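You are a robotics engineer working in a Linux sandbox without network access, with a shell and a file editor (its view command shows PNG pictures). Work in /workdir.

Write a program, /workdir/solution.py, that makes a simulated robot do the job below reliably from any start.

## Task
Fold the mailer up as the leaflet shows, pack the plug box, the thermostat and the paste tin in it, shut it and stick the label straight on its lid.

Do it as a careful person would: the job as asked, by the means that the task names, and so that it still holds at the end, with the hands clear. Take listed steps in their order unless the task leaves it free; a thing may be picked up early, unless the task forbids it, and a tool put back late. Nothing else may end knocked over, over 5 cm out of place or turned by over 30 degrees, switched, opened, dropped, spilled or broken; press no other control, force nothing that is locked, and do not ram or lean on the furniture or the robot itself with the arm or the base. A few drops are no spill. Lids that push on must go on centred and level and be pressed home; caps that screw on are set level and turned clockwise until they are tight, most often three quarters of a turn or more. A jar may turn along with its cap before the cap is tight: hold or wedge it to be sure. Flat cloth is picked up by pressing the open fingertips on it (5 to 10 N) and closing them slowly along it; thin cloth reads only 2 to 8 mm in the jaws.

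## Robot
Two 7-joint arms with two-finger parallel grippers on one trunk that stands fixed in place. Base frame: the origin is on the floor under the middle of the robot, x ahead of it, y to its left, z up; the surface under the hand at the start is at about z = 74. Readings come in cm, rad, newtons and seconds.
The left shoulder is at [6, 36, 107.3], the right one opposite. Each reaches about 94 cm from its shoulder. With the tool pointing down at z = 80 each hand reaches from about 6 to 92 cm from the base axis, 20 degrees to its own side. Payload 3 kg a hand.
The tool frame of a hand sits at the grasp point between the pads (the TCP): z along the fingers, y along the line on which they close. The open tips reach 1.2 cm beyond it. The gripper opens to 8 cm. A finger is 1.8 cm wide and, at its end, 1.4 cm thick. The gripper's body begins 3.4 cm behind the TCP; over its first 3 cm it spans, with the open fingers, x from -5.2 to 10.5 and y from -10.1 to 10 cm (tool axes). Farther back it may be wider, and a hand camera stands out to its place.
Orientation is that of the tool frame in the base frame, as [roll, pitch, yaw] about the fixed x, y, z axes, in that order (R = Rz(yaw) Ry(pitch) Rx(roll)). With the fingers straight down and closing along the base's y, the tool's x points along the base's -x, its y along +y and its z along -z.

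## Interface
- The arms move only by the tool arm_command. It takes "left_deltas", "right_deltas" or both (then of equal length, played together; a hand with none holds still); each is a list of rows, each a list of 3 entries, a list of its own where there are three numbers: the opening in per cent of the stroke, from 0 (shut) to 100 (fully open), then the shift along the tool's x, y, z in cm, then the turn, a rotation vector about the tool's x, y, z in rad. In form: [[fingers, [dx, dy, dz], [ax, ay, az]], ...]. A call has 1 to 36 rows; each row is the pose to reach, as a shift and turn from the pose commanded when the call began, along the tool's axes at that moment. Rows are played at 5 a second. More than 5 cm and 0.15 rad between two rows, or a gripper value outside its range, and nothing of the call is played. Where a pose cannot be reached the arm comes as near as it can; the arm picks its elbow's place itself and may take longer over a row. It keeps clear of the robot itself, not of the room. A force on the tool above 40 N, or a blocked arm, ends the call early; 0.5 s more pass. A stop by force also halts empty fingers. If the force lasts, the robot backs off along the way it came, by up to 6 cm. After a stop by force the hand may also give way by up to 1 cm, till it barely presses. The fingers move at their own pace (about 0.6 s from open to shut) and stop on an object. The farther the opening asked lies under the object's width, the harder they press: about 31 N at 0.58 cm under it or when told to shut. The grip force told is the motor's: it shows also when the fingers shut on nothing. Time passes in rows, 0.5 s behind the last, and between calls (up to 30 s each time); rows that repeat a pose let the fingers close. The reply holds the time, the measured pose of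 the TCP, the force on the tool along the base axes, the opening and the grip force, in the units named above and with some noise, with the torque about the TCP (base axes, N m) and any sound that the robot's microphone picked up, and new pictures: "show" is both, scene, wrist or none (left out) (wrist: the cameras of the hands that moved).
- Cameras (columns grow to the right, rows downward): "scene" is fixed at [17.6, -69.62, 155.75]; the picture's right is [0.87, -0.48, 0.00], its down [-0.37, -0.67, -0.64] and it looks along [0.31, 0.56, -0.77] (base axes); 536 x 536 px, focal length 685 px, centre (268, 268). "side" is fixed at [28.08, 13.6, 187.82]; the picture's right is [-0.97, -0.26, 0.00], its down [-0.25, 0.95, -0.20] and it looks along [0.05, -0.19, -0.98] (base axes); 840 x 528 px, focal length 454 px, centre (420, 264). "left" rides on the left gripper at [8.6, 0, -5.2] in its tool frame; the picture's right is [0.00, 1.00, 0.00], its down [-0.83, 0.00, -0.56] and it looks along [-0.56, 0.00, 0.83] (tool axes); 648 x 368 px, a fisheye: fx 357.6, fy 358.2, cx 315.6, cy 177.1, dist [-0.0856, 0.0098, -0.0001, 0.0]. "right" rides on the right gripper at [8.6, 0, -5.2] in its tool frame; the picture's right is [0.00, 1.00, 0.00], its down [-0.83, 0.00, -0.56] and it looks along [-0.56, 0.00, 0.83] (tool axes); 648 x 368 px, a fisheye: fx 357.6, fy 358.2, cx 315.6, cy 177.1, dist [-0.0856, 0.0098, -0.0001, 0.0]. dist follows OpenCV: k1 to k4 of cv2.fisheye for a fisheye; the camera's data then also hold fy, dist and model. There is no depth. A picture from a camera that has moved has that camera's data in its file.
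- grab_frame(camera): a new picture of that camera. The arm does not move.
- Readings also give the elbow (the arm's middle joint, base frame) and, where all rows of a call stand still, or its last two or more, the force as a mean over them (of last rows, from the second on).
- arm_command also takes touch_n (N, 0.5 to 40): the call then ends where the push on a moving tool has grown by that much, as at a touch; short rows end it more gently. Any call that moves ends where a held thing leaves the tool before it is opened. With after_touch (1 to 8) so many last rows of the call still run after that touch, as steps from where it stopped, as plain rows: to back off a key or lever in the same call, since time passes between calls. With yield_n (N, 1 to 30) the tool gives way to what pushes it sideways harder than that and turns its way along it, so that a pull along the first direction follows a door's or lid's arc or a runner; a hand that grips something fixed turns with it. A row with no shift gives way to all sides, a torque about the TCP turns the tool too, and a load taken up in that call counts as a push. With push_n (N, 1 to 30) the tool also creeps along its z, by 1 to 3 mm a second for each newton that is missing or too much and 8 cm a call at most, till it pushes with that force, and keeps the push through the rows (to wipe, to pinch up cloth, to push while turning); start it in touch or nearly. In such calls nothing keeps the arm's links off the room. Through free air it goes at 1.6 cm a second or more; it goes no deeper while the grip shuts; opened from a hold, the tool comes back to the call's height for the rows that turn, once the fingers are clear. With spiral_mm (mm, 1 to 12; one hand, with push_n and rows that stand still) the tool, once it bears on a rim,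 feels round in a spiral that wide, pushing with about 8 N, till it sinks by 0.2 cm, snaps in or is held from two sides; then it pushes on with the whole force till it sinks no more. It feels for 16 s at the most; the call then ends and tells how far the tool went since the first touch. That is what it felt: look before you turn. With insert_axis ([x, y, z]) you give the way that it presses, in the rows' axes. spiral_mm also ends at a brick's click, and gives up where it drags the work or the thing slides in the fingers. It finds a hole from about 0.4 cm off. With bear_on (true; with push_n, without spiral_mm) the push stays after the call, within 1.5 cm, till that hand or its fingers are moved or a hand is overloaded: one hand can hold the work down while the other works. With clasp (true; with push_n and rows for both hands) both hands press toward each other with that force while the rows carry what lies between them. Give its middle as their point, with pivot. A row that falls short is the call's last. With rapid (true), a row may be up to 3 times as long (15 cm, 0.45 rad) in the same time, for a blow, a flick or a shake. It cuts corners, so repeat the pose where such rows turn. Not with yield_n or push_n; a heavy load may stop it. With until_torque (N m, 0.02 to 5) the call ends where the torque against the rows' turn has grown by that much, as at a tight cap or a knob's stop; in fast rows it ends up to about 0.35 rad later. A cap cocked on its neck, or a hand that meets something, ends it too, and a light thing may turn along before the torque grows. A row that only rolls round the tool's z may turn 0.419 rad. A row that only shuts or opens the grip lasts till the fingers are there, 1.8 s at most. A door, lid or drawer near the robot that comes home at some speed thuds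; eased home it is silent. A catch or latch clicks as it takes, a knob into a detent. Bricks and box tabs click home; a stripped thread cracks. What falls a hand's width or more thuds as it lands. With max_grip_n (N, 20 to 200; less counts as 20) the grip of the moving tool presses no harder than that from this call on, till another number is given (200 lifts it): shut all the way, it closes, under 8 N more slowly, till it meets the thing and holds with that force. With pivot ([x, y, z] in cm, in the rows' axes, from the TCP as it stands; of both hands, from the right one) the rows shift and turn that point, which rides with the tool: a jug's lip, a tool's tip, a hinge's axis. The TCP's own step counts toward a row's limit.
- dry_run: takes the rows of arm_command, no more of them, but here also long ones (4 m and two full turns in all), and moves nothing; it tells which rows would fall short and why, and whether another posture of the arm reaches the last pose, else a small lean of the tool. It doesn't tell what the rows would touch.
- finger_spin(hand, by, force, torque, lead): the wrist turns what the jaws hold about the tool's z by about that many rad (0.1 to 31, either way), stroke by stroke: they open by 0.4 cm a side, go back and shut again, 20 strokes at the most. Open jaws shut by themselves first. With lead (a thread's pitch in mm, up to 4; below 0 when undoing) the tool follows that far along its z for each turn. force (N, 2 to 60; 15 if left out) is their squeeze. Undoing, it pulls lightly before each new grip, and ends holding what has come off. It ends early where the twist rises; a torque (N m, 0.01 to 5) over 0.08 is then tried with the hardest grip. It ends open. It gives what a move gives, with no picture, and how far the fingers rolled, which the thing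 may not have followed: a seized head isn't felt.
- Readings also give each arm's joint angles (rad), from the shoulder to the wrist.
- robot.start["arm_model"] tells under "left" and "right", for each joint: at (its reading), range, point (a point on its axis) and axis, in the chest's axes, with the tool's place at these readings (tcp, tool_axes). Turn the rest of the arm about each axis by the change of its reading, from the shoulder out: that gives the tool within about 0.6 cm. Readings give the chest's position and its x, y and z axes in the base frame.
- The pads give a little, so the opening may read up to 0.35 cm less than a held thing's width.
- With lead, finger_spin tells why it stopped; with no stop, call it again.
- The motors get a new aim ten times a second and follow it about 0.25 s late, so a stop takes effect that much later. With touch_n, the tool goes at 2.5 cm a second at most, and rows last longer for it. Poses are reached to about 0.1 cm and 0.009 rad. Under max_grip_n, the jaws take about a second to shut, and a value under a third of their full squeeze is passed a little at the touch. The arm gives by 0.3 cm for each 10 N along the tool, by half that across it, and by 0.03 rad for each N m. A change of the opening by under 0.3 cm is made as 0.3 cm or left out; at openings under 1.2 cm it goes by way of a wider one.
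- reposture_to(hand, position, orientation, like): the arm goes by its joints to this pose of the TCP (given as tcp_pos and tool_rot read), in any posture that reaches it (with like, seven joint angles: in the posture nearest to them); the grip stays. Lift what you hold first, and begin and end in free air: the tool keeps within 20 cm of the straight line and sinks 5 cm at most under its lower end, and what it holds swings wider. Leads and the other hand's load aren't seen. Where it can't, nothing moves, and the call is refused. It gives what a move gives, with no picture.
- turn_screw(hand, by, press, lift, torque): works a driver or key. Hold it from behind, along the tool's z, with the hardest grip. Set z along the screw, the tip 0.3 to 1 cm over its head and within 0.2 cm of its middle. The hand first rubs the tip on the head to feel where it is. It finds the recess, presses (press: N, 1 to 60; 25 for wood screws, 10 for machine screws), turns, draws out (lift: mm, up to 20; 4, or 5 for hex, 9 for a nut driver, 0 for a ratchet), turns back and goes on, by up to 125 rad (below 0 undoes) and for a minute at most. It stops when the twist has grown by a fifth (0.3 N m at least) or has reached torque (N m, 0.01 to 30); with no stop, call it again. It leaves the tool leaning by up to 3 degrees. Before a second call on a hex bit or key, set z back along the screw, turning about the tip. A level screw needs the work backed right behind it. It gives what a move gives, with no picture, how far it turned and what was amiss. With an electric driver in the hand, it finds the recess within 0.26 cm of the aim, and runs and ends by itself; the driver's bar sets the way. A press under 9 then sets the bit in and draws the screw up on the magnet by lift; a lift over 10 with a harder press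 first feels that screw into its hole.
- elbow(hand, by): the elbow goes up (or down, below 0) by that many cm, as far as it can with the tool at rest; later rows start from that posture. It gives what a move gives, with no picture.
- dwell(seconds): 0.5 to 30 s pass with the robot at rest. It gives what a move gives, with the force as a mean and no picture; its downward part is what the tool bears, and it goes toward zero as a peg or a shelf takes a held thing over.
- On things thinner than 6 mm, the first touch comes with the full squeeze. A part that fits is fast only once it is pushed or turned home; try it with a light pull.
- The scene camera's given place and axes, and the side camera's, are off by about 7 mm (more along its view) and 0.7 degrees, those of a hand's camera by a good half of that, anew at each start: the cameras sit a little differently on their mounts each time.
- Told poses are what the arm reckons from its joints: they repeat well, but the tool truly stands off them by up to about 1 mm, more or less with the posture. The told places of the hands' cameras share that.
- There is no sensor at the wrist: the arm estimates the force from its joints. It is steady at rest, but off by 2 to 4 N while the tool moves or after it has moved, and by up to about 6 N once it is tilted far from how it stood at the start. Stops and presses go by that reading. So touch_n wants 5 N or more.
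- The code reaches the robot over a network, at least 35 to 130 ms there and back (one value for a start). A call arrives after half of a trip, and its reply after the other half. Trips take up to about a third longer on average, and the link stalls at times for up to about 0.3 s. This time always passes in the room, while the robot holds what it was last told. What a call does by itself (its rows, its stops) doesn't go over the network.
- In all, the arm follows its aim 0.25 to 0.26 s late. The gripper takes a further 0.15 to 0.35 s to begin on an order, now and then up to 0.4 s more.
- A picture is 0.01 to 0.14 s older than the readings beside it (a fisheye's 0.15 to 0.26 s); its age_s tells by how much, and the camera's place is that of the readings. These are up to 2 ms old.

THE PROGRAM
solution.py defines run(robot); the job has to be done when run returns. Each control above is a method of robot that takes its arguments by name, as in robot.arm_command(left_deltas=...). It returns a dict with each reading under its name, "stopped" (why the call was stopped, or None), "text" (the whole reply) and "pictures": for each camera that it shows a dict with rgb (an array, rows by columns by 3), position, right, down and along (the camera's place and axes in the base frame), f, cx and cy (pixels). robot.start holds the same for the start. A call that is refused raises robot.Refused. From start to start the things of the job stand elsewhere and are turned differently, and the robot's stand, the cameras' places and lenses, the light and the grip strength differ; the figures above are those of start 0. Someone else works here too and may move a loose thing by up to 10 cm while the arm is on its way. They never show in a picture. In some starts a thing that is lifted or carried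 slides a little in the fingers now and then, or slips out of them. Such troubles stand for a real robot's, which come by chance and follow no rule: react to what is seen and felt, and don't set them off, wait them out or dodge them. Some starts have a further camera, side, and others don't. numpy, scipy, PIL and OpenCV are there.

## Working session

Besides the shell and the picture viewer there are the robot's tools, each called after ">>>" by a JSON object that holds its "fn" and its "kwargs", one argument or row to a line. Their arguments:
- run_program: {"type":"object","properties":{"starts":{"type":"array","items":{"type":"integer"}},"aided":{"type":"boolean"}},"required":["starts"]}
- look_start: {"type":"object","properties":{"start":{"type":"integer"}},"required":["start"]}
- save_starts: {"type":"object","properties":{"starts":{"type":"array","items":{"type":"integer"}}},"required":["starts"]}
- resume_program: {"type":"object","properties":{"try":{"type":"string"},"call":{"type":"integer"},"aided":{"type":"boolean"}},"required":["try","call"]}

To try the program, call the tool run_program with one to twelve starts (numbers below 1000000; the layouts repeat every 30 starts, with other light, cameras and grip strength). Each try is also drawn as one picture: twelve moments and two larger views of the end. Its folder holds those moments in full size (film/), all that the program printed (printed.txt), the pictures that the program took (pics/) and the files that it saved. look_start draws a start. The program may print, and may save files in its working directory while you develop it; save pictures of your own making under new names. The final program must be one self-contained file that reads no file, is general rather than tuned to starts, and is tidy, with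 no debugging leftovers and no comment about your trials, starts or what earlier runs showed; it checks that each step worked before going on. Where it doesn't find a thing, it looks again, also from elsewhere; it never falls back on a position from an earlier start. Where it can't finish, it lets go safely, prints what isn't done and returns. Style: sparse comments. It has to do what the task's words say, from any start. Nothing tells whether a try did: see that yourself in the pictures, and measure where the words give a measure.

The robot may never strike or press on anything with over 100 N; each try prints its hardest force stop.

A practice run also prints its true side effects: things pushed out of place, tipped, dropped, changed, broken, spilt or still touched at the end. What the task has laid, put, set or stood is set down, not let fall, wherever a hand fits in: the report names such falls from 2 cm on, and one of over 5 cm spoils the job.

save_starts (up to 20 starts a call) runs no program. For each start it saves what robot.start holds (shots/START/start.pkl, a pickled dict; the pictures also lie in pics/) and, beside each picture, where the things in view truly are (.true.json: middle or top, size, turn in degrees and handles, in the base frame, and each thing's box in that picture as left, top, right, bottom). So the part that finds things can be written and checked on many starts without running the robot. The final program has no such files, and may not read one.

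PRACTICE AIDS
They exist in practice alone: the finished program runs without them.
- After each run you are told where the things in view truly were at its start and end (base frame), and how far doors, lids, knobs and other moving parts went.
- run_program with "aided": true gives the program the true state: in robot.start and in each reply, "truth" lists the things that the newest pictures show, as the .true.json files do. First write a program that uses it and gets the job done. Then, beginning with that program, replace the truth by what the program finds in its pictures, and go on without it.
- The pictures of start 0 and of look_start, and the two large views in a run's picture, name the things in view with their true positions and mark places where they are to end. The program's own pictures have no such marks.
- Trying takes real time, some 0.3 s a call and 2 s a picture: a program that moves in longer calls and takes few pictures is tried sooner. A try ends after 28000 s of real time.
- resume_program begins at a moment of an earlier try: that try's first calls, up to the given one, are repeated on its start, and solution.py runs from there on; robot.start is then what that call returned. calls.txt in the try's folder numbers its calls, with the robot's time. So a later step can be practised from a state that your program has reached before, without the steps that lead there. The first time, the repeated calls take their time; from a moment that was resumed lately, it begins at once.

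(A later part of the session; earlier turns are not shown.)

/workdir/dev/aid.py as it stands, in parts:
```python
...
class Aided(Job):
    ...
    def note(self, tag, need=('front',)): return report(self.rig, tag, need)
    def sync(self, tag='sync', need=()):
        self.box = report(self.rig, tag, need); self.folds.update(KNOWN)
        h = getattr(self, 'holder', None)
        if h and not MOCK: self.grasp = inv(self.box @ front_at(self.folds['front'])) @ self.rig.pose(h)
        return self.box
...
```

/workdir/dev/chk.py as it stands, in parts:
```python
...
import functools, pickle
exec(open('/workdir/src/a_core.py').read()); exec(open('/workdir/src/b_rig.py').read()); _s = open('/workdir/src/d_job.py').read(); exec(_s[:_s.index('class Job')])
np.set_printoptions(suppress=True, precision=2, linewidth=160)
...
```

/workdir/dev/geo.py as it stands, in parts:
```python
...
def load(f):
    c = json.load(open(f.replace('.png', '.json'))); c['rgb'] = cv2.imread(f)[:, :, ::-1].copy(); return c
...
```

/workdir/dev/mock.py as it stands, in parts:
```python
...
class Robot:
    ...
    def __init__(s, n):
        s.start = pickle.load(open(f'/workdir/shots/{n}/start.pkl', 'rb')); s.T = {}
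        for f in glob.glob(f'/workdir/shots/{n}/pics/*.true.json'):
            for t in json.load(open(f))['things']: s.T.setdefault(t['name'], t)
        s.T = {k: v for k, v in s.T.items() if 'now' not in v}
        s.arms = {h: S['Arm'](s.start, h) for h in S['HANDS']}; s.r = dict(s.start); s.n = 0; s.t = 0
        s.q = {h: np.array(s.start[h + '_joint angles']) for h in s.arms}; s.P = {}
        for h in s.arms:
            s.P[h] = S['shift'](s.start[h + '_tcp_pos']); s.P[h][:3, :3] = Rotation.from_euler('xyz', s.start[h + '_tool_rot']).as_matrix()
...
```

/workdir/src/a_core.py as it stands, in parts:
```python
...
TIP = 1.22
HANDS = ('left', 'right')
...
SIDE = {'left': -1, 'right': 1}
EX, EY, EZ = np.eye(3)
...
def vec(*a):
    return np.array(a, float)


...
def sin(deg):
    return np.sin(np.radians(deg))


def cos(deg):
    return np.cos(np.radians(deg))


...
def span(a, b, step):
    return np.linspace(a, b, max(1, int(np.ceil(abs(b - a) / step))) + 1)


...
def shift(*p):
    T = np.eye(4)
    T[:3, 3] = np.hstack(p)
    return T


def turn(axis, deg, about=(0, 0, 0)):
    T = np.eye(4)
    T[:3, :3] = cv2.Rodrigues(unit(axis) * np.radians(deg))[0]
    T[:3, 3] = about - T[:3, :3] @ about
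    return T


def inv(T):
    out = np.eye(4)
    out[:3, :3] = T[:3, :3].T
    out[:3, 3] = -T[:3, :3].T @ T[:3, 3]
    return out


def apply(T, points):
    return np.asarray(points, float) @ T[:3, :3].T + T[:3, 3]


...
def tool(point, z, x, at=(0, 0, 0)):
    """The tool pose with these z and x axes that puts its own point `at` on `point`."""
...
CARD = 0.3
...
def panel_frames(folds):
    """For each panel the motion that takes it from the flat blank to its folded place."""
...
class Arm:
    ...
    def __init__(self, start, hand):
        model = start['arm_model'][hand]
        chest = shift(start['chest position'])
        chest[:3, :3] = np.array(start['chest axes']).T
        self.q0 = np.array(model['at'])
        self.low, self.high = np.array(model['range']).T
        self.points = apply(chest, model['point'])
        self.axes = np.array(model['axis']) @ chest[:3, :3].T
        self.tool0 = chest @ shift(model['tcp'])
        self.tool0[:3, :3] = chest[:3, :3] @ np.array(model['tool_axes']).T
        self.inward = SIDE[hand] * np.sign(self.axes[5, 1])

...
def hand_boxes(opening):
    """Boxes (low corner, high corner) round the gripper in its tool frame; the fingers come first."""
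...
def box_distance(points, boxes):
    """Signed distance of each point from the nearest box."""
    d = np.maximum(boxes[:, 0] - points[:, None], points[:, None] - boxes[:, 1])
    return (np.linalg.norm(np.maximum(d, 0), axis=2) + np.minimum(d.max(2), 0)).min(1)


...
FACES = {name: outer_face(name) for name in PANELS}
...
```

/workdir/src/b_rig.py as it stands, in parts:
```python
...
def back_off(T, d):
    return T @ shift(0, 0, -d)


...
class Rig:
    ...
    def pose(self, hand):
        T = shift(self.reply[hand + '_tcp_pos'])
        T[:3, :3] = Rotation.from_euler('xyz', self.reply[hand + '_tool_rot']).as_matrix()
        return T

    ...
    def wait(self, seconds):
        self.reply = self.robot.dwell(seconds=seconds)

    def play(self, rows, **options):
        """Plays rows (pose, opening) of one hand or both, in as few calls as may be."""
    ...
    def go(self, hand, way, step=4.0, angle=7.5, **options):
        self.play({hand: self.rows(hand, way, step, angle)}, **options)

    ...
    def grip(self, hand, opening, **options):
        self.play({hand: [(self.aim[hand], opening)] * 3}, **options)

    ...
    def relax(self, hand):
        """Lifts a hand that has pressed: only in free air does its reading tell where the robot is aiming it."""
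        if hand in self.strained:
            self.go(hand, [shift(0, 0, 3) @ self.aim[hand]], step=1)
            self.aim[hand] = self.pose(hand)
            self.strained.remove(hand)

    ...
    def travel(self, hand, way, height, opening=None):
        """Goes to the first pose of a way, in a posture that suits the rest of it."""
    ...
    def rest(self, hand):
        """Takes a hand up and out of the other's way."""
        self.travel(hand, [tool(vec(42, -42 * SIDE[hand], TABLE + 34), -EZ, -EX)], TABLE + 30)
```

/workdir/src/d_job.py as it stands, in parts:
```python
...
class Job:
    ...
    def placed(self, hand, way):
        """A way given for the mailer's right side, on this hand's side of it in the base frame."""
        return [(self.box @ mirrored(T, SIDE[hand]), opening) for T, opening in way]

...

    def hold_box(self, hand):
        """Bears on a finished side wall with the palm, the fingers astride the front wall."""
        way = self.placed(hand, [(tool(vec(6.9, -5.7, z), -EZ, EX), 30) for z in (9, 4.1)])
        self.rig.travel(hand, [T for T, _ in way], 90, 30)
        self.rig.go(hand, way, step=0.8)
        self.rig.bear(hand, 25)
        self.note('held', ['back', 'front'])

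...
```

>>> {"fn": "resume_program", "kwargs": {
  "try": "074_start15",
  "call": 291,
  "aided": true
}}

```text
start 15: the program crashed; ended at 570 s after 33 calls; force stops 0; side effects: none; picture: runs/075_start15/film.png
truly, at the start (base frame, cm): mailer middle [54.0, -5.3, 74.1], turned -83.0 degrees; plug box middle [47.8, 32.7, 74.9], turned -22.0 degrees; mailer inside top [54.4, -5.3, 74.3], turned -83.0 degrees; thermostat middle [82.0, 23.6, 76.2], turned 160.0 degrees; paste tin middle [58.5, 25.8, 75.2], turned 167.0 degrees; label middle [64.7, -35.7, 81.5], turned -121.0 degrees; label feeder middle [66.9, -37.0, 77.7], turned -121.0 degrees; mailer left inner wall middle [51.6, 14.3, 74.1], turned to 0.0 degrees (shut 90.0, open 0.0); mailer right inner wall middle [56.4, -24.9, 74.1], turned to 0.0 degrees (shut 90.0, open 0.0); mailer right wall top middle [56.0, -21.4, 74.1], turned to 0.0 degrees (shut 90.0, open 0.0); mailer right outer wall middle [55.5, -17.8, 74.1], turned to 0.0 degrees (shut 90.0, open 0.0); mailer right back ear middle [64.6, -15.9, 74.1], turned to 0.0 degrees (shut 90.0, open 0.0); mailer left wall top middle [52.1, 10.8, 74.1], turned to 0.0 degrees (shut 90.0, open 0.0); mailer left outer wall middle [52.5, 7.2, 74.1], turned to 0.0 degrees (shut 90.0, open 0.0); mailer right front ear middle [46.2, -18.1, 74.1], turned to -0.0 degrees (shut 90.0, open 0.0); mailer right lid wing middle [73.9, -13.6, 74.1], turned to 0.0 degrees (shut 90.0, open 0.0)
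truly, at the end (base frame, cm): mailer middle [52.4, 7.1, 74.1], turned -93.0 degrees; plug box middle [46.0, 54.0, 74.9], turned 0.0 degrees; mailer inside top [52.8, 7.1, 74.3], turned -93.0 degrees; thermostat middle [66.1, 54.0, 76.2], turned 163.0 degrees; paste tin middle [57.0, 54.0, 75.2], turned 167.0 degrees; label middle [64.7, -35.7, 81.5], turned -121.0 degrees; mailer left lid wing middle [59.3, 17.4, 86.7], turned to 0.4 degrees (shut 90.0, open 0.0); label feeder middle [66.9, -37.0, 77.7], turned -121.0 degrees; mailer left back ear middle [56.3, 15.9, 77.3], turned to 89.5 degrees (shut 90.0, open 0.0); mailer left wall top middle [52.9, 16.2, 80.7], turned to 89.0 degrees (shut 90.0, open 0.0); mailer left outer wall middle [52.9, 16.5, 77.4], turned to 89.6 degrees (shut 90.0, open 0.0); mailer left inner wall middle [52.9, 15.8, 77.5], turned to 90.3 degrees (shut 90.0, open 0.0); mailer left front ear middle [49.4, 16.3, 77.3], turned to 89.5 degrees (shut 90.0, open 0.0)
truly, parts that move: mailer left inner wall turns from 90 (shut) to 0 (open) degrees: 0 at the start, 0 to 99.7 on the way, 90.3 at the end; mailer right inner wall turns from 90 (shut) to 0 (open) degrees: 0 at the start, 0 to 91.1 on the way, 91.1 at the end; mailer right wall top turns from 90 (shut) to 0 (open) degrees: 0 at the start, 0 to 88.7 on the way, 88.3 at the end; mailer right outer wall turns from 90 (shut) to 0 (open) degrees: 0 at the start, 0 to 89.6 on the way, 89.6 at the end; mailer right back ear turns from 90 (shut) to 0 (open) degrees: 0 at the start, 0 to 0 on the way, 0 at the end; mailer left wall top turns from 90 (shut) to 0 (open) degrees: 0 at the start, 0 to 97 on the way, 89 at the end; mailer left outer wall turns from 90 (shut) to 0 (open)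 degrees: 0 at the start, 0 to 90.3 on the way, 89.6 at the end; mailer right front ear turns from 90 (shut) to 0 (open) degrees: -0 at the start, -0 to 89.5 on the way, 89.5 at the end
resume: box [52.7  7.2] -93.4 z0.05 t1 |front=89 LFE=90 LBE=90 LO=90 LT=89 LI=90 RFE=90 RO=90 RT=88 RI=91 | l [-8.96 -1.16  8.99] F[ 0  0 -1] w2.63 | r [ 6.8  -5.6   3.17] F[ 1 -2 24] w2.41
box: box [52.4  7.1] -93.4 z-0.05 t0 |front=89 back=89 lid=-0 LI=90 | l [-9.08 -0.84 12.99] F[1 0 0] w2.63
Traceback (most recent call last):
  File "solution.py", line 874, in run
    J.pack(name, 'left')
    ~~~~~~^^^^^^^^^^^^^^
  File "solution.py", line 790, in pack
    grasp = self.pick(name, hand, height, lean)
  File "solution.py", line 580, in pick
    raise Failed(f'could not take the {name}')
<run_path>.Failed: could not take the thermostat
```

```bash
cd /workdir && ls runs/075_start15/film runs/075_start15/pics | tr '\n' ' '; python - <<'E'
import cv2, json, glob
import numpy as np
out=[]
for n in range(30):
    for cam in ('left','scene'):
        for f in glob.glob(f'shots/{n}/pics/*_{cam}.true.json'):
            for t in json.load(open(f))['things']:
                if t['name'] in('thermostat','paste tin','plug box'):
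                    b=t.get('box') or t.get('in_picture') or [v for k,v in t.items() if isinstance(v,list) and len(v)==4][0]
                    im=cv2.imread(f.replace('.true.json','.png')); l,tp,r,bt=map(int,b)
                    if r-l>40 and l>3 and tp>3 and r<im.shape[1]-3 and bt<im.shape[0]-3: out.append((t['name'],r-l,cv2.resize(im[max(0,tp-5):bt+5,max(0,l-5):r+5],(200,200),interpolation=cv2.INTER_CUBIC)))
rows=[]
for name in('thermostat','paste tin','plug box'):
    o=sorted([x for x in out if x[0]==name],key=lambda x:-x[1])[:6]
    rows.append(np.hstack([x[2] for x in o]+[np.zeros((200,200,3),np.uint8)]*(6-len(o))))
cv2.imwrite('pics/items.png',np.vstack(rows))
print([t for t in json.load(open(glob.glob('shots/15/pics/*_side.true.json')[0]))['things'] if t['name']=='thermostat'])
E
```

```text
runs/075_start15/film: 00_447s.png 01_447s.png 02_479s.png 03_479s.png 04_504s.png 05_504s.png 06_515s.png 07_515s.png 08_545s.png 09_545s.png 10_570s.png 11_570s.png  runs/075_start15/pics: 348_side.json 348_side.png 349_scene.json 349_scene.png 350_left.json 350_left.png 351_right.json 351_right.png 356_side.json 356_side.png 357_side.json 357_side.png 363_side.json 363_side.png 370_side.json 370_side.png 376_side.json 376_side.png Traceback (most recent call last):
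  File "<stdin>", line 9, in <module>
IndexError: list index out of range
```

View /workdir/pics/items.png

```text
The path /workdir/pics/items.png does not exist. Please provide a valid path.
```

```bash
cd /workdir && python - <<'E'
import cv2, json, glob
import numpy as np
d=json.load(open(glob.glob('shots/15/pics/*_side.true.json')[0])); print([k for k in d]); print([t for t in d['things'] if t['name'] in('thermostat','label','label feeder','plug box','paste tin','mailer inside')])
E
```

```text
['time_s', 'things']
[{'name': 'plug box', 'centre': [47.8, 32.7, 74.9], 'size': [10.5, 4.5, 1.8], 'yaw': -22.0, 'tilt': 0, 'foot_top_z': [74.0, 75.8], 'box': [251, 172, 322, 226]}, {'name': 'mailer inside', 'top': [54.4, -5.3, 74.3], 'size': [14.2, 9.6], 'yaw': -83.0}, {'name': 'thermostat', 'centre': [82.0, 23.6, 76.2], 'size': [5.2, 5.2, 4.4], 'yaw': 160.0, 'tilt': 0, 'foot_top_z': [74.0, 78.3], 'box': [449, 68, 480, 98]}, {'name': 'paste tin', 'centre': [58.5, 25.8, 75.2], 'size': [4.9, 4.9, 2.5], 'yaw': 167.0, 'tilt': 0, 'foot_top_z': [74.0, 76.5], 'box': [346, 161, 376, 194]}, {'name': 'label', 'centre': [64.7, -35.7, 81.5], 'size': [7.6, 11.4, 0.0], 'yaw': -121.0, 'tilt': 0, 'foot_top_z': [81.4, 81.6]}, {'name': 'label feeder', 'centre': [66.9, -37.0, 77.7], 'size': [12.0, 11.8, 7.5], 'yaw': -121.0, 'tilt': 0, 'foot_top_z': [74.0, 81.5]}]
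```

```bash
cd /workdir && python - <<'E'
import cv2, json, glob
import numpy as np
out=[]
for n in range(30):
    for cam in ('left','scene','right'):
        for f in glob.glob(f'shots/{n}/pics/*_{cam}.true.json'):
            for t in json.load(open(f))['things']:
                if t['name'] in('thermostat','paste tin','plug box') and 'box' in t:
                    im=cv2.imread(f.replace('.true.json','.png')); l,tp,r,bt=map(int,t['box'])
                    if r-l>30 and l>3 and tp>3 and r<im.shape[1]-3 and bt<im.shape[0]-3: out.append((t['name'],r-l,cv2.resize(im[max(0,tp-5):bt+5,max(0,l-5):r+5],(200,200),interpolation=cv2.INTER_CUBIC)))
rows=[]
for name in('thermostat','paste tin','plug box'):
    o=sorted([x for x in out if x[0]==name],key=lambda x:-x[1])[:6]
    rows.append(np.hstack([x[2] for x in o]+[np.zeros((200,200,3),np.uint8)]*(6-len(o))))
cv2.imwrite('pics/items.png',np.vstack(rows))
E
```

```text
(no output)
```

View /workdir/pics/items.png

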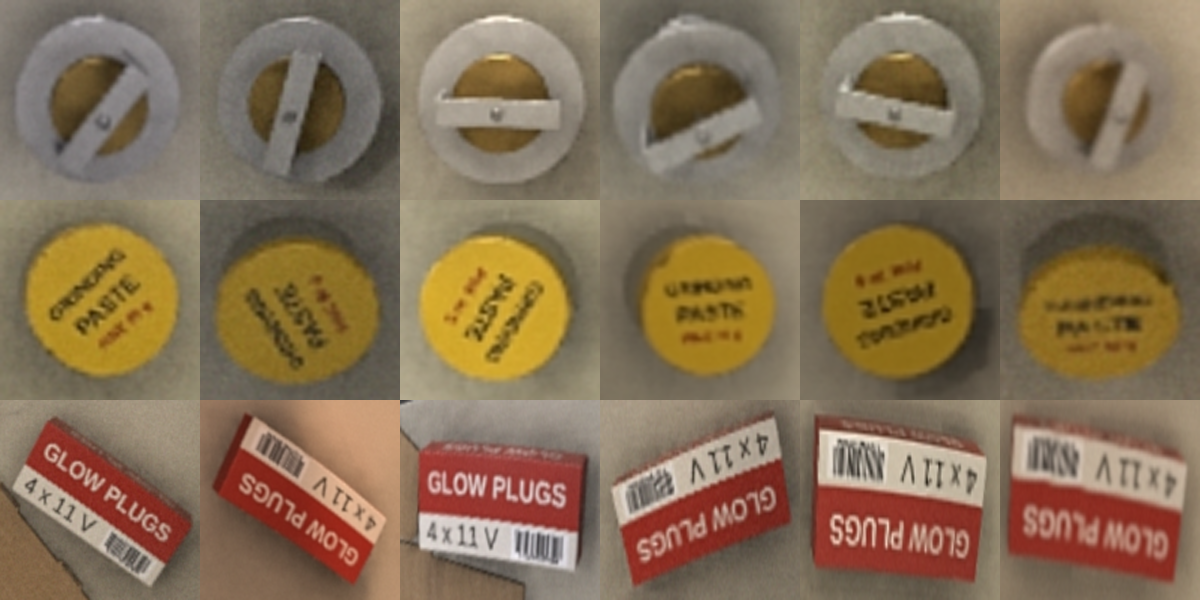

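```bash
cd /workdir && python - <<'E'
import cv2, json, glob, pickle
import numpy as np
out=[]
for n in range(30):
    for cam in ('scene','left','right'):
        for f in glob.glob(f'shots/{n}/pics/*_{cam}.true.json'):
            for t in json.load(open(f))['things']:
                if t['name']=='thermostat' and 'box' in t:
                    c=json.load(open(f.replace('.true.json','.json')))
                    pos=np.array(c['position']); d=np.array(t['centre'])-pos; el=np.degrees(np.arcsin(-d[2]/np.linalg.norm(d)))
                    im=cv2.imread(f.replace('.true.json','.png')); l,tp,r,bt=map(int,t['box'])
                    if l>5 and tp>5 and r<im.shape[1]-5 and bt<im.shape[0]-5: out.append((el,r-l,cv2.resize(im[tp-5:bt+5,l-5:r+5],(200,200),interpolation=cv2.INTER_CUBIC)))
o=sorted(out,key=lambda x:x[0])[:12]; print([(round(x[0]),x[1]) for x in o])
cv2.imwrite('pics/items.png',np.vstack([np.hstack([x[2] for x in o[:6]]),np.hstack([x[2] for x in o[6:]])]))
E
```

```text
[(24, 28), (25, 25), (27, 20), (28, 25), (28, 33), (29, 16), (29, 23), (30, 23), (30, 24), (31, 23), (31, 21), (31, 20)]
```

View /workdir/pics/items.png

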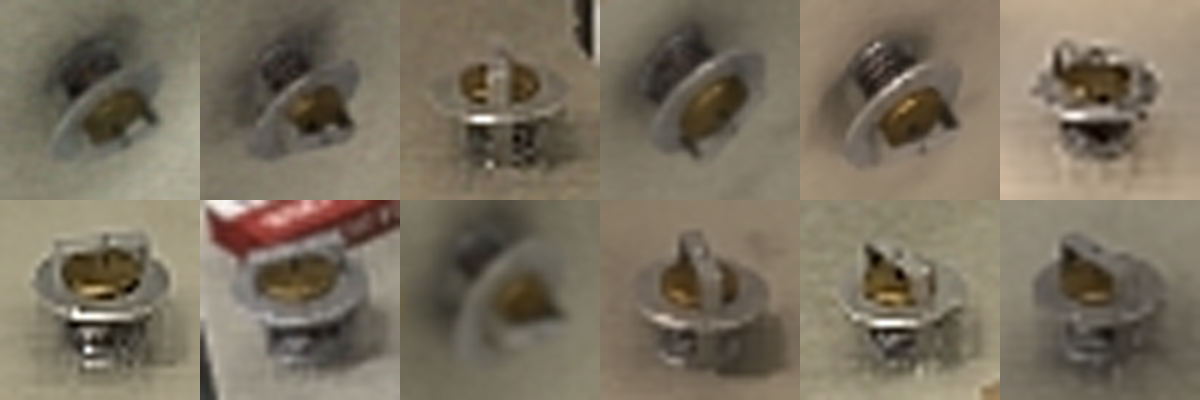

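```bash
cd /workdir && cat dev/geo.py && python - <<'E'
import cv2, json, glob, sys
import numpy as np
sys.path.insert(0,'dev'); from geo import *
out=[]
for n in range(30):
    f=glob.glob(f'shots/{n}/pics/*_scene.true.json')[0]
    th={t['name']:t for t in json.load(open(f))['things']}
    t=th.get('thermostat')
    if t and 'box' in t:
        c=json.load(open(f.replace('.true.json','.json')))
        pos=np.array(c['position']); d=np.array(t['centre'])-pos; el=np.degrees(np.arcsin(-d[2]/np.linalg.norm(d)))
        im=cv2.imread(f.replace('.true.json','.png')); l,tp,r,bt=map(int,t['box'])
        px=c['f']/np.linalg.norm(d); h=int(4*px); cx,cy=(l+r)//2,(tp+bt)//2
        if min(cx,cy)>h and max(cx,cy)<536-h and 'left' and px>5:
            s=300/(2*h); o=cv2.resize(im[cy-h:cy+h,cx-h:cx+h],(300,300),interpolation=cv2.INTER_CUBIC)
            cv2.putText(o,'el %.0f px/cm %.1f'%(el,px*s),(3,14),0,.5,(0,0,255),1); out.append((el,o))
o=sorted(out,key=lambda x:x[0])[:4]
cv2.imwrite('pics/items.png',np.hstack([x[1] for x in o]))
E
```

```text
import json, glob, pickle, numpy as np, cv2
def load(f):
    c = json.load(open(f.replace('.png', '.json'))); c['rgb'] = cv2.imread(f)[:, :, ::-1].copy(); return c
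def project(c, P):
    D = np.asarray(P, float) - np.array(c['position'])
    x, y, z = D @ np.array(c['right']), D @ np.array(c['down']), D @ np.array(c['along'])
    if c.get('model') == 'fisheye':
        r = np.hypot(x, y) + 1e-9; t = np.arctan2(r, z); k = c['dist']
        d = t * (1 + k[0] * t**2 + k[1] * t**4 + k[2] * t**6 + k[3] * t**8)
        return np.stack([c['cx'] + c['f'] * d * x / r, c['cy'] + c['fy'] * d * y / r], -1)
    return np.stack([c['cx'] + c['f'] * x / z, c['cy'] + c['f'] * y / z], -1)
def rect(c, o, u, v, ur, vr, s, grid=1, lab=2):
    """picture of the plane o + a u + b v; a to the right, b up"""
    a = np.arange(ur[0], ur[1], 1 / s); b = np.arange(vr[1], vr[0], -1 / s)
    A, B = np.meshgrid(a, b)
    q = project(c, np.array(o) + A[..., None] * np.array(u) + B[..., None] * np.array(v)).astype(np.float32) - 0.5
    im = cv2.remap(np.ascontiguousarray(c['rgb'][:, :, ::-1]), q[..., 0], q[..., 1], cv2.INTER_CUBIC)
    if grid:
        for x in np.arange(np.ceil(ur[0]), ur[1], grid):
            for y in np.arange(np.ceil(vr[0]), vr[1], grid):
                cv2.circle(im, (int(round((x - ur[0]) * s)), int(round((vr[1] - y) * s))), 1, (0, 255, 255) if (x % 5 or y % 5) else (0, 0, 255), -1)
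        for x in np.arange(np.ceil(ur[0]), ur[1], 1):
            if x % lab == 0: cv2.putText(im, '%d' % x, (int((x - ur[0]) * s) - 6, im.shape[0] - 4), 0, .4, (0, 255, 0), 1)
        for y in np.arange(np.ceil(vr[0]), vr[1], 1):
            if y % lab == 0: cv2.putText(im, '%d' % y, (2, int((vr[1] - y) * s) + 4), 0, .4, (0, 255, 0), 1)
    return im
```

View /workdir/pics/items.png

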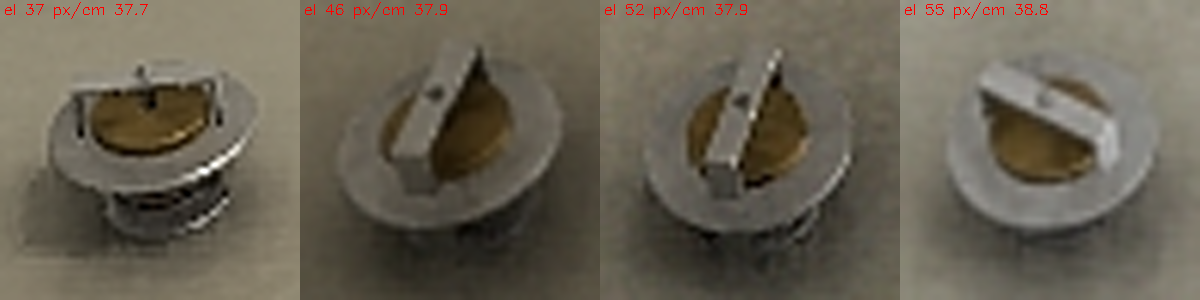

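```bash
cd /workdir && python - <<'E'
import re
p='src/d_job.py'; s=open(p).read()
s=re.sub(r"ITEMS = \{.*?\}","""ITEMS = {'plug box': (2.2, 4.5, 0, -3.2, 0.3, 1.15), 'paste tin': (2.9, 4.85, 10, 3.0, 2.0, 1.1),
         'thermostat': (3.05, 5.1, 0, 1.5, -2.85, 0.25)}""",s,flags=re.S)
open(p,'w').write(s)
E
./mk h8
```

```text
(no output)
```

>>> {"fn": "resume_program", "kwargs": {
  "try": "074_start15",
  "call": 291,
  "aided": true
}}

```text
start 15: the program ran to its end; ended at 601 s after 51 calls; force stops 0; side effects: none; picture: runs/076_start15/film.png
truly, at the start (base frame, cm): mailer middle [54.0, -5.3, 74.1], turned -83.0 degrees; plug box middle [47.8, 32.7, 74.9], turned -22.0 degrees; mailer inside top [54.4, -5.3, 74.3], turned -83.0 degrees; thermostat middle [82.0, 23.6, 76.2], turned 160.0 degrees; paste tin middle [58.5, 25.8, 75.2], turned 167.0 degrees; label middle [64.7, -35.7, 81.5], turned -121.0 degrees; label feeder middle [66.9, -37.0, 77.7], turned -121.0 degrees; mailer left inner wall middle [51.6, 14.3, 74.1], turned to 0.0 degrees (shut 90.0, open 0.0); mailer right inner wall middle [56.4, -24.9, 74.1], turned to 0.0 degrees (shut 90.0, open 0.0); mailer right wall top middle [56.0, -21.4, 74.1], turned to 0.0 degrees (shut 90.0, open 0.0); mailer right outer wall middle [55.5, -17.8, 74.1], turned to 0.0 degrees (shut 90.0, open 0.0); mailer right back ear middle [64.6, -15.9, 74.1], turned to 0.0 degrees (shut 90.0, open 0.0); mailer left wall top middle [52.1, 10.8, 74.1], turned to 0.0 degrees (shut 90.0, open 0.0); mailer left outer wall middle [52.5, 7.2, 74.1], turned to 0.0 degrees (shut 90.0, open 0.0); mailer right front ear middle [46.2, -18.1, 74.1], turned to -0.0 degrees (shut 90.0, open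 0.0); mailer right lid wing middle [73.9, -13.6, 74.1], turned to 0.0 degrees (shut 90.0, open 0.0)
truly, at the end (base frame, cm): mailer middle [52.6, 7.1, 74.1], turned -93.0 degrees; plug box middle [52.9, 10.2, 75.2], turned -3.0 degrees; mailer inside top [53.0, 7.1, 74.3], turned -93.0 degrees; thermostat middle [49.6, 5.7, 76.5], turned 157.0 degrees; paste tin middle [54.2, 4.0, 75.5], turned 164.0 degrees; label middle [64.7, -35.7, 81.5], turned -121.0 degrees; mailer front wall middle [46.4, 7.4, 77.4], turned to 89.1 degrees (shut 90.0, open 0.0); mailer right wall top middle [52.1, -1.9, 80.7], turned to 88.3 degrees (shut 90.0, open 0.0); mailer lid middle [59.0, 6.8, 86.6], turned to -1.5 degrees (shut 90.0, open 0.0); mailer left wall top middle [53.0, 16.1, 80.7], turned to 89.0 degrees (shut 90.0, open 0.0); mailer right inner wall middle [52.2, -1.6, 77.5], turned to 91.1 degrees (shut 90.0, open 0.0); mailer tuck flap middle [59.4, 6.8, 95.5], turned to 0.5 degrees (shut 90.0, open 0.0); mailer right outer wall middle [52.1, -2.3, 77.4], turned to 89.6 degrees (shut 90.0, open 0.0); mailer right lid wing middle [58.5, -3.8, 86.7], turned to 0.3 degrees (shut 90.0, open 0.0); mailer left inner wall middle [53.0, 15.7, 77.5], turned to 90.3 degrees (shut 90.0, open 0.0); mailer left outer wall middle [53.0, 16.4, 77.4], turned to 89.6 degrees (shut 90.0, open 0.0)
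truly, parts that move: mailer left inner wall turns from 90 (shut) to 0 (open) degrees: 0 at the start, 0 to 90.3 on the way, 90.3 at the end; mailer right inner wall turns from 90 (shut) to 0 (open) degrees: 0 at the start, 0 to 91.1 on the way, 91.1 at the end; mailer right wall top turns from 90 (shut) to 0 (open) degrees: 0 at the start, 0 to 88.3 on the way, 88.3 at the end; mailer right outer wall turns from 90 (shut) to 0 (open) degrees: 0 at the start, 0 to 89.6 on the way, 89.6 at the end; mailer right back ear turns from 90 (shut) to 0 (open) degrees: 0 at the start, 0 to 0 on the way, 0 at the end; mailer left wall top turns from 90 (shut) to 0 (open) degrees: 0 at the start, 0 to 89 on the way, 89 at the end; mailer left outer wall turns from 90 (shut) to 0 (open) degrees: 0 at the start, 0 to 89.6 on the way, 89.6 at the end; mailer right front ear turns from 90 (shut) to 0 (open) degrees: -0 at the start, -0 to -0 on the way, -0 at the end
resume: box [52.7  7.2] -93.4 z0.05 t1 |front=89 back=89 LFE=90 LO=90 LT=89 LI=90 RO=90 RT=88 RI=91 | l [-8.96 -1.16  8.99] F[ 0  0 -1] w2.63 | r [ 6.8  -5.6   3.17] F[ 1 -2 24] w2.41
box: box [52.4  7.1] -93.4 z-0.05 t0 |front=89 back=89 lid=-0 LI=90 | l [-9.06 -0.79 12.99] F[ 0 -1  0] w2.63
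weight [-0.95, -1.07, -1.94]
in: box [52.4  7.1] -93.4 z-0.05 t0 |lid=-0 | l [-3.19  0.36  3.63] F[ 2  1 -1] w4.48
weight [0.28, -1.56, 0.31]
plug box: box [52.4  7.1] -93.4 z-0.05 t0 |lid=-0 | l [-3.17 -4.58 15.12] F[ 2  0 -1] w5.08
plug box [-3.12  0.21  1.2 ] 0
paste tin [-47.09   1.78   1.2 ] 0
thermostat [-47.63  10.77   2.2 ] 0
weight [0.45, -0.76, -1.84]
in: box [52.6  7.1] -92.9 z-0.05 t0 |lid=-2 | l [3.02 1.84 4.31] F[1 0 0] w4.70
weight [-0.07, -1.13, 0.6]
paste tin: box [52.6  7.1] -92.9 z-0.05 t0 |lid=-2 | l [ 2.99 -3.17 15.77] F[ 1  1 -1] w5.30
plug box [-3.11  0.14  1.2 ] 0
paste tin [3.02 1.75 1.5 ] 0
thermostat [-47.51  11.04   2.2 ] 0
weight [-0.5, -0.78, -0.75]
in: box [52.6  7.1] -92.9 z-0.05 t0 |lid=-2 | l [ 1.52 -2.84  3.61] F[ 1 -1 -1] w5.08
weight [-0.73, -0.55, -0.41]
thermostat: box [52.6  7.1] -92.9 z-0.05 t0 |lid=-2 | l [ 1.47 -7.8  15.07] F[ 0  1 -1] w5.68
plug box [-3.11  0.14  1.2 ] 0
paste tin [3.02 1.75 1.5 ] 0
thermostat [ 1.55 -2.93  2.5 ] 1
```

```bash
cd /workdir && grep -v grab runs/076_start15/calls.txt | tail -1 && python - <<'E'
p='src/d_job.py'; s=open(p).read()
s=s.replace("ITEMS = {",'''def lid_part(name, lid=0, wing=0, tuck=0):
    return panel_frames({'back': 89, 'lid': lid, 'right wing': wing, 'tuck': tuck})[name]


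def with_pad(R, side, corner, point, opening):
    """The tool, turned by R, with a corner at the end of one pad (the one toward `side`) at that point."""
    at = (corner, np.sign(R[:3, 1] @ side) * opening / 25, TIP)
    return tool(point, R[:3, 2], R[:3, 0], at=at), opening


def wing_pinch(angle):
    return lid_part('right wing', wing=angle) @ tool(vec(12.4, 21.3, CARD / 2), vec(-sin(20), -cos(20), 0), EX), 0


def wing_push(angle):
    point = apply(lid_part('right wing', wing=angle), (np.interp(angle, (100, 135), (11.1, 12.8)), 20.5, 0))
    return with_pad(wing_pinch(np.interp(angle, (100, 135), (100, 92)))[0], EX, -0.9, point, 70)


def tuck_pinch(lid, tuck):
    return lid_part('tuck', lid, tuck=tuck) @ tool(vec(5.2, 28.3, CARD / 2), vec(-sin(10), -cos(10), 0), EX), 0


def tuck_press(lid, tuck):
    """The tuck flap's edge in the corner between the palm and the front finger."""
    R = turn(EX, np.clip(lid + tuck - 90, 0, 15)) @ tool(vec(0, 0, 0), -EZ, EX)
    return tool(apply(lid_part('tuck', lid, tuck=tuck), (5.2, 30.5, 0)), R[:3, 2], EX, at=(0, 4.1, -3.4)), 100


def lid_edge(lid):
    """The fork astride the lid's edge: the rear finger pushes the lid, the front one holds the wing in."""
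    R = tool(vec(0, 0, 0), vec(-sin(40), 0, -cos(40)), EX) @ turn(EZ, -22)
    F = lid_part('lid', lid)
    T, opening = with_pad(R, EY, -0.9, apply(F, (6.6, 22, 0)), 52)
    return shift(-F[:3, 2] * max(0, 1.8 * R[:3, 0] @ F[:3, 2])) @ T, opening


def lid_front(lid, tuck):
    """The fork astride the lid's front edge, one fingertip on the lid and one on the tuck flap."""
    R = turn(EX, 10) @ tool(vec(0, 0, 0), -EZ, EX)
    F, point = lid_part('lid', lid), apply(lid_part('tuck', lid, tuck=tuck), (0, 28.1, 0))
    gap = (F[:3, 3] - point) @ F[:3, 2] / (-R[:3, 1] @ F[:3, 2])
    return with_pad(R, -EY, 0, point, 12.5 * gap)


def through(pose, keys, parts=5):
    keys = np.array(keys, float)
    return [pose(*(np.interp(t, range(len(keys)), k) for k in keys.T)) for t in span(0, len(keys) - 1, 1 / parts)]


ITEMS = {''')
s+='''
    def unhand(self, hand):
        self.rig.relax(hand)
        self.rig.go(hand, [shift(0, 0, 4) @ self.rig.aim[hand]])
        self.rig.rest(hand)

    def fold_wing(self, hand):
        rig, N = self.rig, ['lid', hand + ' wing']
        roll = self.placed(hand, map(wing_pinch, span(0, 100, 6)))
        push = self.placed(hand, map(wing_push, span(100, 146, 4)))
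        G = roll[0][0]
        rig.travel(hand, [back_off(G, 4)] + [T for T, _ in roll + push], 103, 45)
        rig.go(hand, [G], step=1)
        rig.grip(hand, 0, max_grip_n=20)
        self.note('pinched', N)
        rig.go(hand, roll)
        self.note('rolled', N)
        rig.go(hand, push, step=0.5)
        self.note('over', N)
        rig.wait(5)
        rig.go(hand, push[::-1] + [shift(1.8 * SIDE[hand] * self.box[:3, 0]) @ push[0][0]], step=1)
        rig.go(hand, [back_off(rig.aim[hand], 5)])
        self.folds[hand + ' wing'] = 81
        self.note('free', N)

    def fold_tuck(self, hand):
        rig, N = self.rig, ['lid', 'tuck']
        bend = self.placed(hand, through(tuck_pinch, [(0, 0), (-24, 40)]))
        press = self.placed(hand, through(tuck_press, [(-8, 28), (-20, 65), (-30, 110), (-36, 141)]))
        G = bend[0][0]
        rig.travel(hand, [back_off(G, 5)] + [T for T, _ in bend + press], 104, 60)
        rig.go(hand, [G], step=1)
        rig.grip(hand, 0, max_grip_n=20)
        rig.go(hand, bend)
        self.note('bent', N)
        rig.wait(2)
        rig.grip(hand, 100)
        self.note('open', N)
        rig.go(hand, [shift(0, 0, 1.5) @ press[0][0]] + press[:6], step=0.5)
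        self.note('65', N)
        rig.go(hand, press[5:], step=0.5)
        self.note('over', N)
        rig.wait(5)
        rig.go(hand, press[:8:-1] + [shift(-3 * self.box[:3, 1] + 3 * EZ) @ press[9][0]], step=0.7)
        rig.go(hand, [shift(0, 0, 7) @ rig.aim[hand]])
        self.folds['tuck'], self.folds['lid'] = 80, -12
        self.note('free', N)

    def enter_wings(self):
        """Holds both wings in and brings the lid down till they are between the side walls."""
        rig, N = self.rig, ['lid', 'tuck', 'left wing', 'right wing']
        ways = {h: self.placed(h, map(lid_edge, span(self.folds['lid'] - 6, 54, 3))) for h in HANDS}
        aside = {h: shift(4 * SIDE[h] * self.box[:3, 0]) for h in HANDS}
        for h, way in ways.items():
            outside = aside[h] @ way[0][0]
            rig.travel(h, [aside[h] @ shift(0, 0, 6) @ outside, outside] + [T for T, _ in way], 100, way[0][1])
            rig.go(h, [outside])
        rig.play({h: rig.rows(h, way[:1], 0.4) for h, way in ways.items()})
        self.note('astride', N)
        rig.play({h: rig.rows(h, way[:13], 0.4) for h, way in ways.items()})
        self.note('mid', N)
        rig.play({h: rig.rows(h, way[12:], 0.4) for h, way in ways.items()})
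        self.note('down', N)
        rig.wait(5)
        rig.play({h: rig.rows(h, [aside[h] @ shift(0, 0, 3) @ rig.aim[h]], 0.5) for h in HANDS})
        self.folds.update({'lid': 40, 'left wing': 89, 'right wing': 89})
        self.note('free', N)

    def enter_tuck(self, hand):
        rig, N = self.rig, ['lid', 'tuck']
        way = self.placed(hand, through(lid_front, [(self.folds['lid'] - 3, 72), (50, 92), (59, 110), (69, 106)]))
        above = shift(0, 0, 4) @ way[0][0]
        rig.travel(hand, [above] + [T for T, _ in way], 98, way[0][1])
        rig.go(hand, way[:6], step=0.4)
        self.note('50', N)
        rig.go(hand, way[5:11], step=0.4)
        self.note('59', N)
        rig.go(hand, way[10:], step=0.4)
        self.note('69', N)
        R = tool(vec(0, 0, 0), -EZ, EX)
        way = self.placed(hand, [with_pad(R, EY, 0, vec(0, 1, z), 100) for z in (8.9, 7.0)])
        rig.go(hand, way, step=0.2)
        self.note('down', N)
        rig.go(hand, self.placed(hand, [(tool(vec(0, -3, 12), -EZ, EX), 100), (tool(vec(0, -4, 12), -EZ, EX), 0)]), step=1)
        self.note('off', N)
        rig.go(hand, self.placed(hand, [(tool(vec(0, -4, 8.2), -EZ, EX), 0)]), step=0.3)
        rig.push(hand, [rig.aim[hand]] * 20, 12, -EZ)
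        self.note('pressed', N)
        rig.relax(hand)
        rig.wait(5)
        self.note('shut', N)
'''
open(p,'w').write(s)
E
cat > dev/h9.py <<'E'

def run(robot):
    J = Aided(robot); rig = J.rig; J.holder = None
    J.sync('resume', ['lid'])
    rig.rest('left'); J.hold_box('left'); J.sync('held'); J.fold_wing('right'); rig.rest('right'); J.unhand('left')
    J.hold_box('right'); J.sync('held'); J.fold_wing('left'); J.fold_tuck('left'); rig.rest('left'); J.unhand('right')
    J.sync('ready', ['lid', 'tuck'])
    J.enter_wings(); rig.rest('left')
    J.sync('wings', ['lid', 'tuck'])
    J.enter_tuck('right')
E
export BOXED='{"front":89,"back":89,"left front ear":90,"right front ear":90,"left back ear":90,"right back ear":90,"left outer":90,"left top":90,"left inner":90,"right outer":90,"right top":90,"right inner":90}'; echo "export BOXED='$BOXED'" > dev/env.sh
PARKED=1 FOLDS=$BOXED ./mk h9 15 -93 52.6 7.1
```

```text
340 601.3 s arm_command
  mock: call 10 ['run', 'fold_wing'] r:tuck 0.4 arms -1.6
  mock: call 11 ['run', 'fold_wing'] r:tuck 0.4 arms -1.6
  mock: call 12 ['run', 'fold_wing'] arms 2.1
  mock: call 17 ['hold_box', 'travel'] r:right wing -1.2
  mock: call 18 ['run', 'hold_box'] r:right wing -1.2
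  mock: call 19 ['hold_box', 'bear'] r:right wing -1.2
  mock: call 25 ['run', 'fold_wing'] l:tuck 0.4 arms -0.9
  mock: call 26 ['run', 'fold_wing'] l:tuck 0.4 arms -0.9
  mock: call 32 ['run', 'fold_tuck'] l:tuck -0.7
  mock: call 33 ['run', 'fold_tuck'] l:tuck -0.7
  mock: call 34 ['run', 'fold_tuck'] l:tuck -0.7
  mock: call 35 ['run', 'fold_tuck'] l:tuck -2.7 l:lid -2.3 l:left wing -0.1
  mock: call 36 ['run', 'fold_tuck'] l:lid -1.6 l:tuck -2.5 l:left wing -0.1
  mock: call 39 ['unhand', 'relax'] r:right wing -1.1
  mock: call 40 ['run', 'unhand'] r:tuck -0.9 r:right wing -0.5
  mock: call 50 ['run', 'enter_wings'] l:tuck -0.7 r:tuck -0.7 l:lid 0.4 r:lid 0.4 l:left wing -0.1 r:right wing -0.1
  mock: call 51 ['run', 'enter_wings'] l:tuck -0.2 r:tuck -0.2
  mock: call 56 ['run', 'enter_tuck'] r:lid -0.8 r:tuck -0.8
  mock: call 57 ['run', 'enter_tuck'] r:lid -1.2 r:tuck -1.2 r:right wing 0.2
  mock: call 58 ['run', 'enter_tuck'] r:lid -2.7 r:tuck -2.7 r:right wing -0.4
  mock: call 59 ['run', 'enter_tuck'] r:lid -0.8 r:tuck -0.8 r:right wing 0.3
  mock: call 60 ['run', 'enter_tuck'] r:lid -2.6 r:tuck -2.6 r:right wing 0.3
  mock: call 61 ['run', 'enter_tuck'] r:lid -2.6 r:tuck -2.6 r:right wing 0.3
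  mock: call 62 ['enter_tuck', 'relax'] r:lid -0.8 r:tuck -0.8
mock ok 62 calls 163 s
```

```bash
cd /workdir && python - <<'E'
p='src/d_job.py'; s=open(p).read()
s=s.replace('''    def hold_box(self, hand):
        """Bears on a finished side wall with the palm, the fingers astride the front wall."""
        way = self.placed(hand, [(tool(vec(6.9, -5.7, z), -EZ, EX), 30) for z in (9, 4.1)])
''','''    def hold_box(self, hand, x=6.9, y=-5.7, pitch=0):
        """Bears on a finished side wall with the palm, the fingers astride the front wall or ahead of it."""
        down = vec(0, -sin(pitch), -cos(pitch))
        way = self.placed(hand, [(tool(vec(x, y, z + 10 * sin(pitch)), down, EX), 30) for z in (9, 4.1)])
''')
s=s.replace("vec(5.2, 28.3","vec(4.5, 28.3").replace("(5.2, 30.5, 0)","(4.5, 30.5, 0)")
open(p,'w').write(s)
E
sed -i "s/hold_box('left')/hold_box('left', 9, -11, 4)/; s/hold_box('right')/hold_box('right', 9, -11, 4)/" dev/h9.py
cat > dev/gap.py <<'E'
import glob, json, os, numpy as np
for f in sorted(glob.glob('/workdir/src/[a-y]_*.py')): exec(open(f).read())
np.set_printoptions(suppress=True, precision=2, linewidth=200)
BOX = json.loads(open('/workdir/dev/env.sh').read().split("'")[1])
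def gaps(tag, Tg, folds, limit=0.6):
    T, g = Tg; F = panel_frames({**BOX, **folds}); B = hand_boxes(g); out = []
    for n, P in FACES.items():
        Q = apply(inv(T) @ F[n], np.vstack([P, P + (0, 0, CARD)]))
        for k, b in (('+f', B[:3]), ('-f', B[3:6]), ('body', B[6:])):
            d = box_distance(Q, b).min()
            if d < limit: out.append('%s:%s %.2f' % (k, n, d))
    print(tag, T[:3, 3], 'g%.0f' % g, ' | '.join(out))
E
python - <<'E'
exec(open('/workdir/dev/gap.py').read())
for l in (-18,-6,10,20,30,42,54):
    for w in range(80,130,2):
        T,g=lid_edge(l); F=panel_frames({**BOX,'lid':l,'right wing':w})['right wing']
        if box_distance(apply(inv(T)@F,FACES['right wing']),hand_boxes(g)[:6]).min()>0.03 : break
    gaps('edge %d w%d'%(l,w),lid_edge(l),{'lid':l,'right wing':w,'left wing':w,'tuck':80})
for k in ((37,72),(50,92),(59,110),(69,106)): gaps('front %s'%(k,),lid_front(*k),{'lid':k[0],'tuck':k[1],'right wing':90,'left wing':90})
for k in ((-8, 28), (-20, 65), (-30, 110), (-36, 141)): gaps('press %s'%(k,),tuck_press(*k),{'lid':k[0],'tuck':k[1],'right wing':81,'left wing':81})
for w in (0,50,100): gaps('wp %d'%w,wing_pinch(w),{'right wing':w})
for w in (100,120,143): gaps('wpush %d'%w,wing_push(w),{'right wing':w})
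E
. dev/env.sh; PARKED=1 FOLDS=$BOXED ./mk h9 15 -93 52.6 7.1 | grep -v "enter_\|fold_tuck"
```

```text
edge -18 w128 [ 8.62  7.86 15.34] g52 -f:lid -0.40 | -f:tuck 0.19 | -f:right wing -0.40
edge -6 w118 [ 8.62  5.96 15.81] g52 -f:lid -0.20 | -f:tuck 0.43 | -f:right wing -0.13
edge 10 w98 [ 8.62  3.36 15.8 ] g52 -f:lid 0.02 | +f:right wing 0.04 | -f:right wing 0.38
edge 20 w98 [ 8.62  1.77 15.44] g52 -f:lid 0.03 | +f:right wing 0.07 | -f:right wing 0.46
edge 30 w96 [ 8.62  0.27 14.8 ] g52 -f:lid 0.01 | +f:right wing 0.11 | -f:right wing 0.29
edge 42 w82 [ 8.62 -1.2  13.83] g52 -f:lid 0.03 | +f:right wing 0.06 | -f:right wing 0.27
edge 54 w80 [ 8.62 -2.43 12.65] g52 -f:lid 0.07 | +f:tuck 0.23 | +f:right wing 0.44 | -f:right wing 0.27
front (37, 72) [ 0.   -2.47 16.94] g47 -f:lid 0.05 | +f:tuck 0.03 | -f:tuck 0.31
front (50, 92) [ 0.   -2.99 13.51] g58 -f:lid 0.07 | +f:tuck 0.03
front (59, 110) [ 0.   -2.43 11.29] g65 -f:lid 0.07 | +f:tuck 0.02
front (69, 106) [ 0.   -2.29  9.48] g83 -f:lid 0.02 | +f:tuck 0.01
press (-8, 28) [ 4.5  10.47 20.68] g100 +f:tuck -0.30 | body:tuck 0.00
press (-20, 65) [ 4.5  10.69 18.76] g100 +f:tuck -0.21 | body:tuck 0.00
press (-30, 110) [ 4.5  10.8  14.79] g100 +f:tuck -0.16 | body:tuck -0.00
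press (-36, 141) [ 4.5  12.58 12.72] g100 +f:lid -0.03 | body:lid 0.13 | +f:tuck -0.11 | body:tuck -0.00
wp 0 [12.4   6.41 15.3 ] g0 +f:right wing -0.15 | -f:right wing -0.15
wp 50 [10.91  3.21 15.35] g0 +f:right wing -0.15 | -f:right wing -0.15
wp 100 [ 7.49  2.3  15.37] g0 +f:right wing -0.15 | -f:right wing -0.15
wpush 100 [ 4.89  2.8  15.4 ] g70 body:tuck 0.21 | -f:right wing 0.00
wpush 120 [ 3.52  2.01 15.41] g70 -f:right wing 0.04
wpush 143 [ 1.81  2.38 15.41] g70 -f:right wing 0.09
  mock: call 10 ['run', 'fold_wing'] r:tuck 0.4 arms 0.9
  mock: call 11 ['run', 'fold_wing'] r:tuck 0.4 arms 0.9
  mock: call 25 ['run', 'fold_wing'] l:tuck 0.4 arms -0.3
  mock: call 26 ['run', 'fold_wing'] l:tuck 0.4 arms -0.3
mock ok 62 calls 163 s
```

```bash
cd /workdir && python - <<'E'
p='src/d_job.py'; s=open(p).read()
s=s.replace("    R = tool(vec(0, 0, 0), vec(-sin(40), 0, -cos(40)), EX) @ turn(EZ, -22)","    R = turn(EX, np.clip(lid, 5, 42) - 25) @ tool(vec(0, 0, 0), vec(-sin(40), 0, -cos(40)), EX) @ turn(EZ, -22)")
s=s.replace("apply(F, (6.6, 22, 0)), 52)","apply(F, (6.4, 21.5, 0)), 52)")
open(p,'w').write(s)
E
python - <<'E'
exec(open('/workdir/dev/gap.py').read())
for l in (-18,-6,10,20,30,42,54):
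    for w in range(80,130,2):
        T,g=lid_edge(l); F=panel_frames({**BOX,'lid':l,'right wing':w})['right wing']
        if box_distance(apply(inv(T)@F,FACES['right wing']),hand_boxes(g)[:3]).min()>0.03 : break
    gaps('edge %d w%d'%(l,w),lid_edge(l),{'lid':l,'right wing':w,'left wing':w,'tuck':80})
E
. dev/env.sh; PARKED=1 FOLDS=$BOXED ./mk h9 15 -93 52.6 7.1 | grep  "enter_w\|unreach\|ok"
```

```text
edge -18 w100 [ 8.42  7.76 15.42] g52 -f:lid -0.01 | +f:right wing 0.03 | -f:right wing 0.11
edge -6 w102 [ 8.42  5.96 15.86] g52 -f:lid 0.04 | +f:right wing 0.07 | -f:right wing 0.54
edge 10 w102 [ 8.42  3.46 15.73] g52 -f:lid 0.03 | +f:right wing 0.08 | -f:right wing 0.44
edge 20 w102 [ 8.42  1.93 15.1 ] g52 -f:lid 0.03 | +f:right wing 0.08 | -f:right wing 0.44
edge 30 w102 [ 8.42  0.53 14.22] g52 -f:lid 0.03 | +f:right wing 0.08 | -f:right wing 0.44
edge 42 w102 [ 8.42 -0.92 12.86] g52 -f:lid 0.03 | +f:right wing 0.08 | -f:right wing 0.44
edge 54 w98 [ 8.42 -2.15 11.6 ] g52 -f:lid 0.04 | +f:right wing 0.05 | -f:right wing 0.33
  mock: call 49 ['run', 'enter_wings'] l:tuck 0.2 r:tuck 0.2
  mock: call 50 ['run', 'enter_wings'] l:tuck -0.4 r:tuck -0.4 l:left wing 0.4 r:right wing 0.4
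  mock: call 51 ['run', 'enter_wings'] l:tuck 0.3 r:tuck 0.3
mock ok 62 calls 164 s
```

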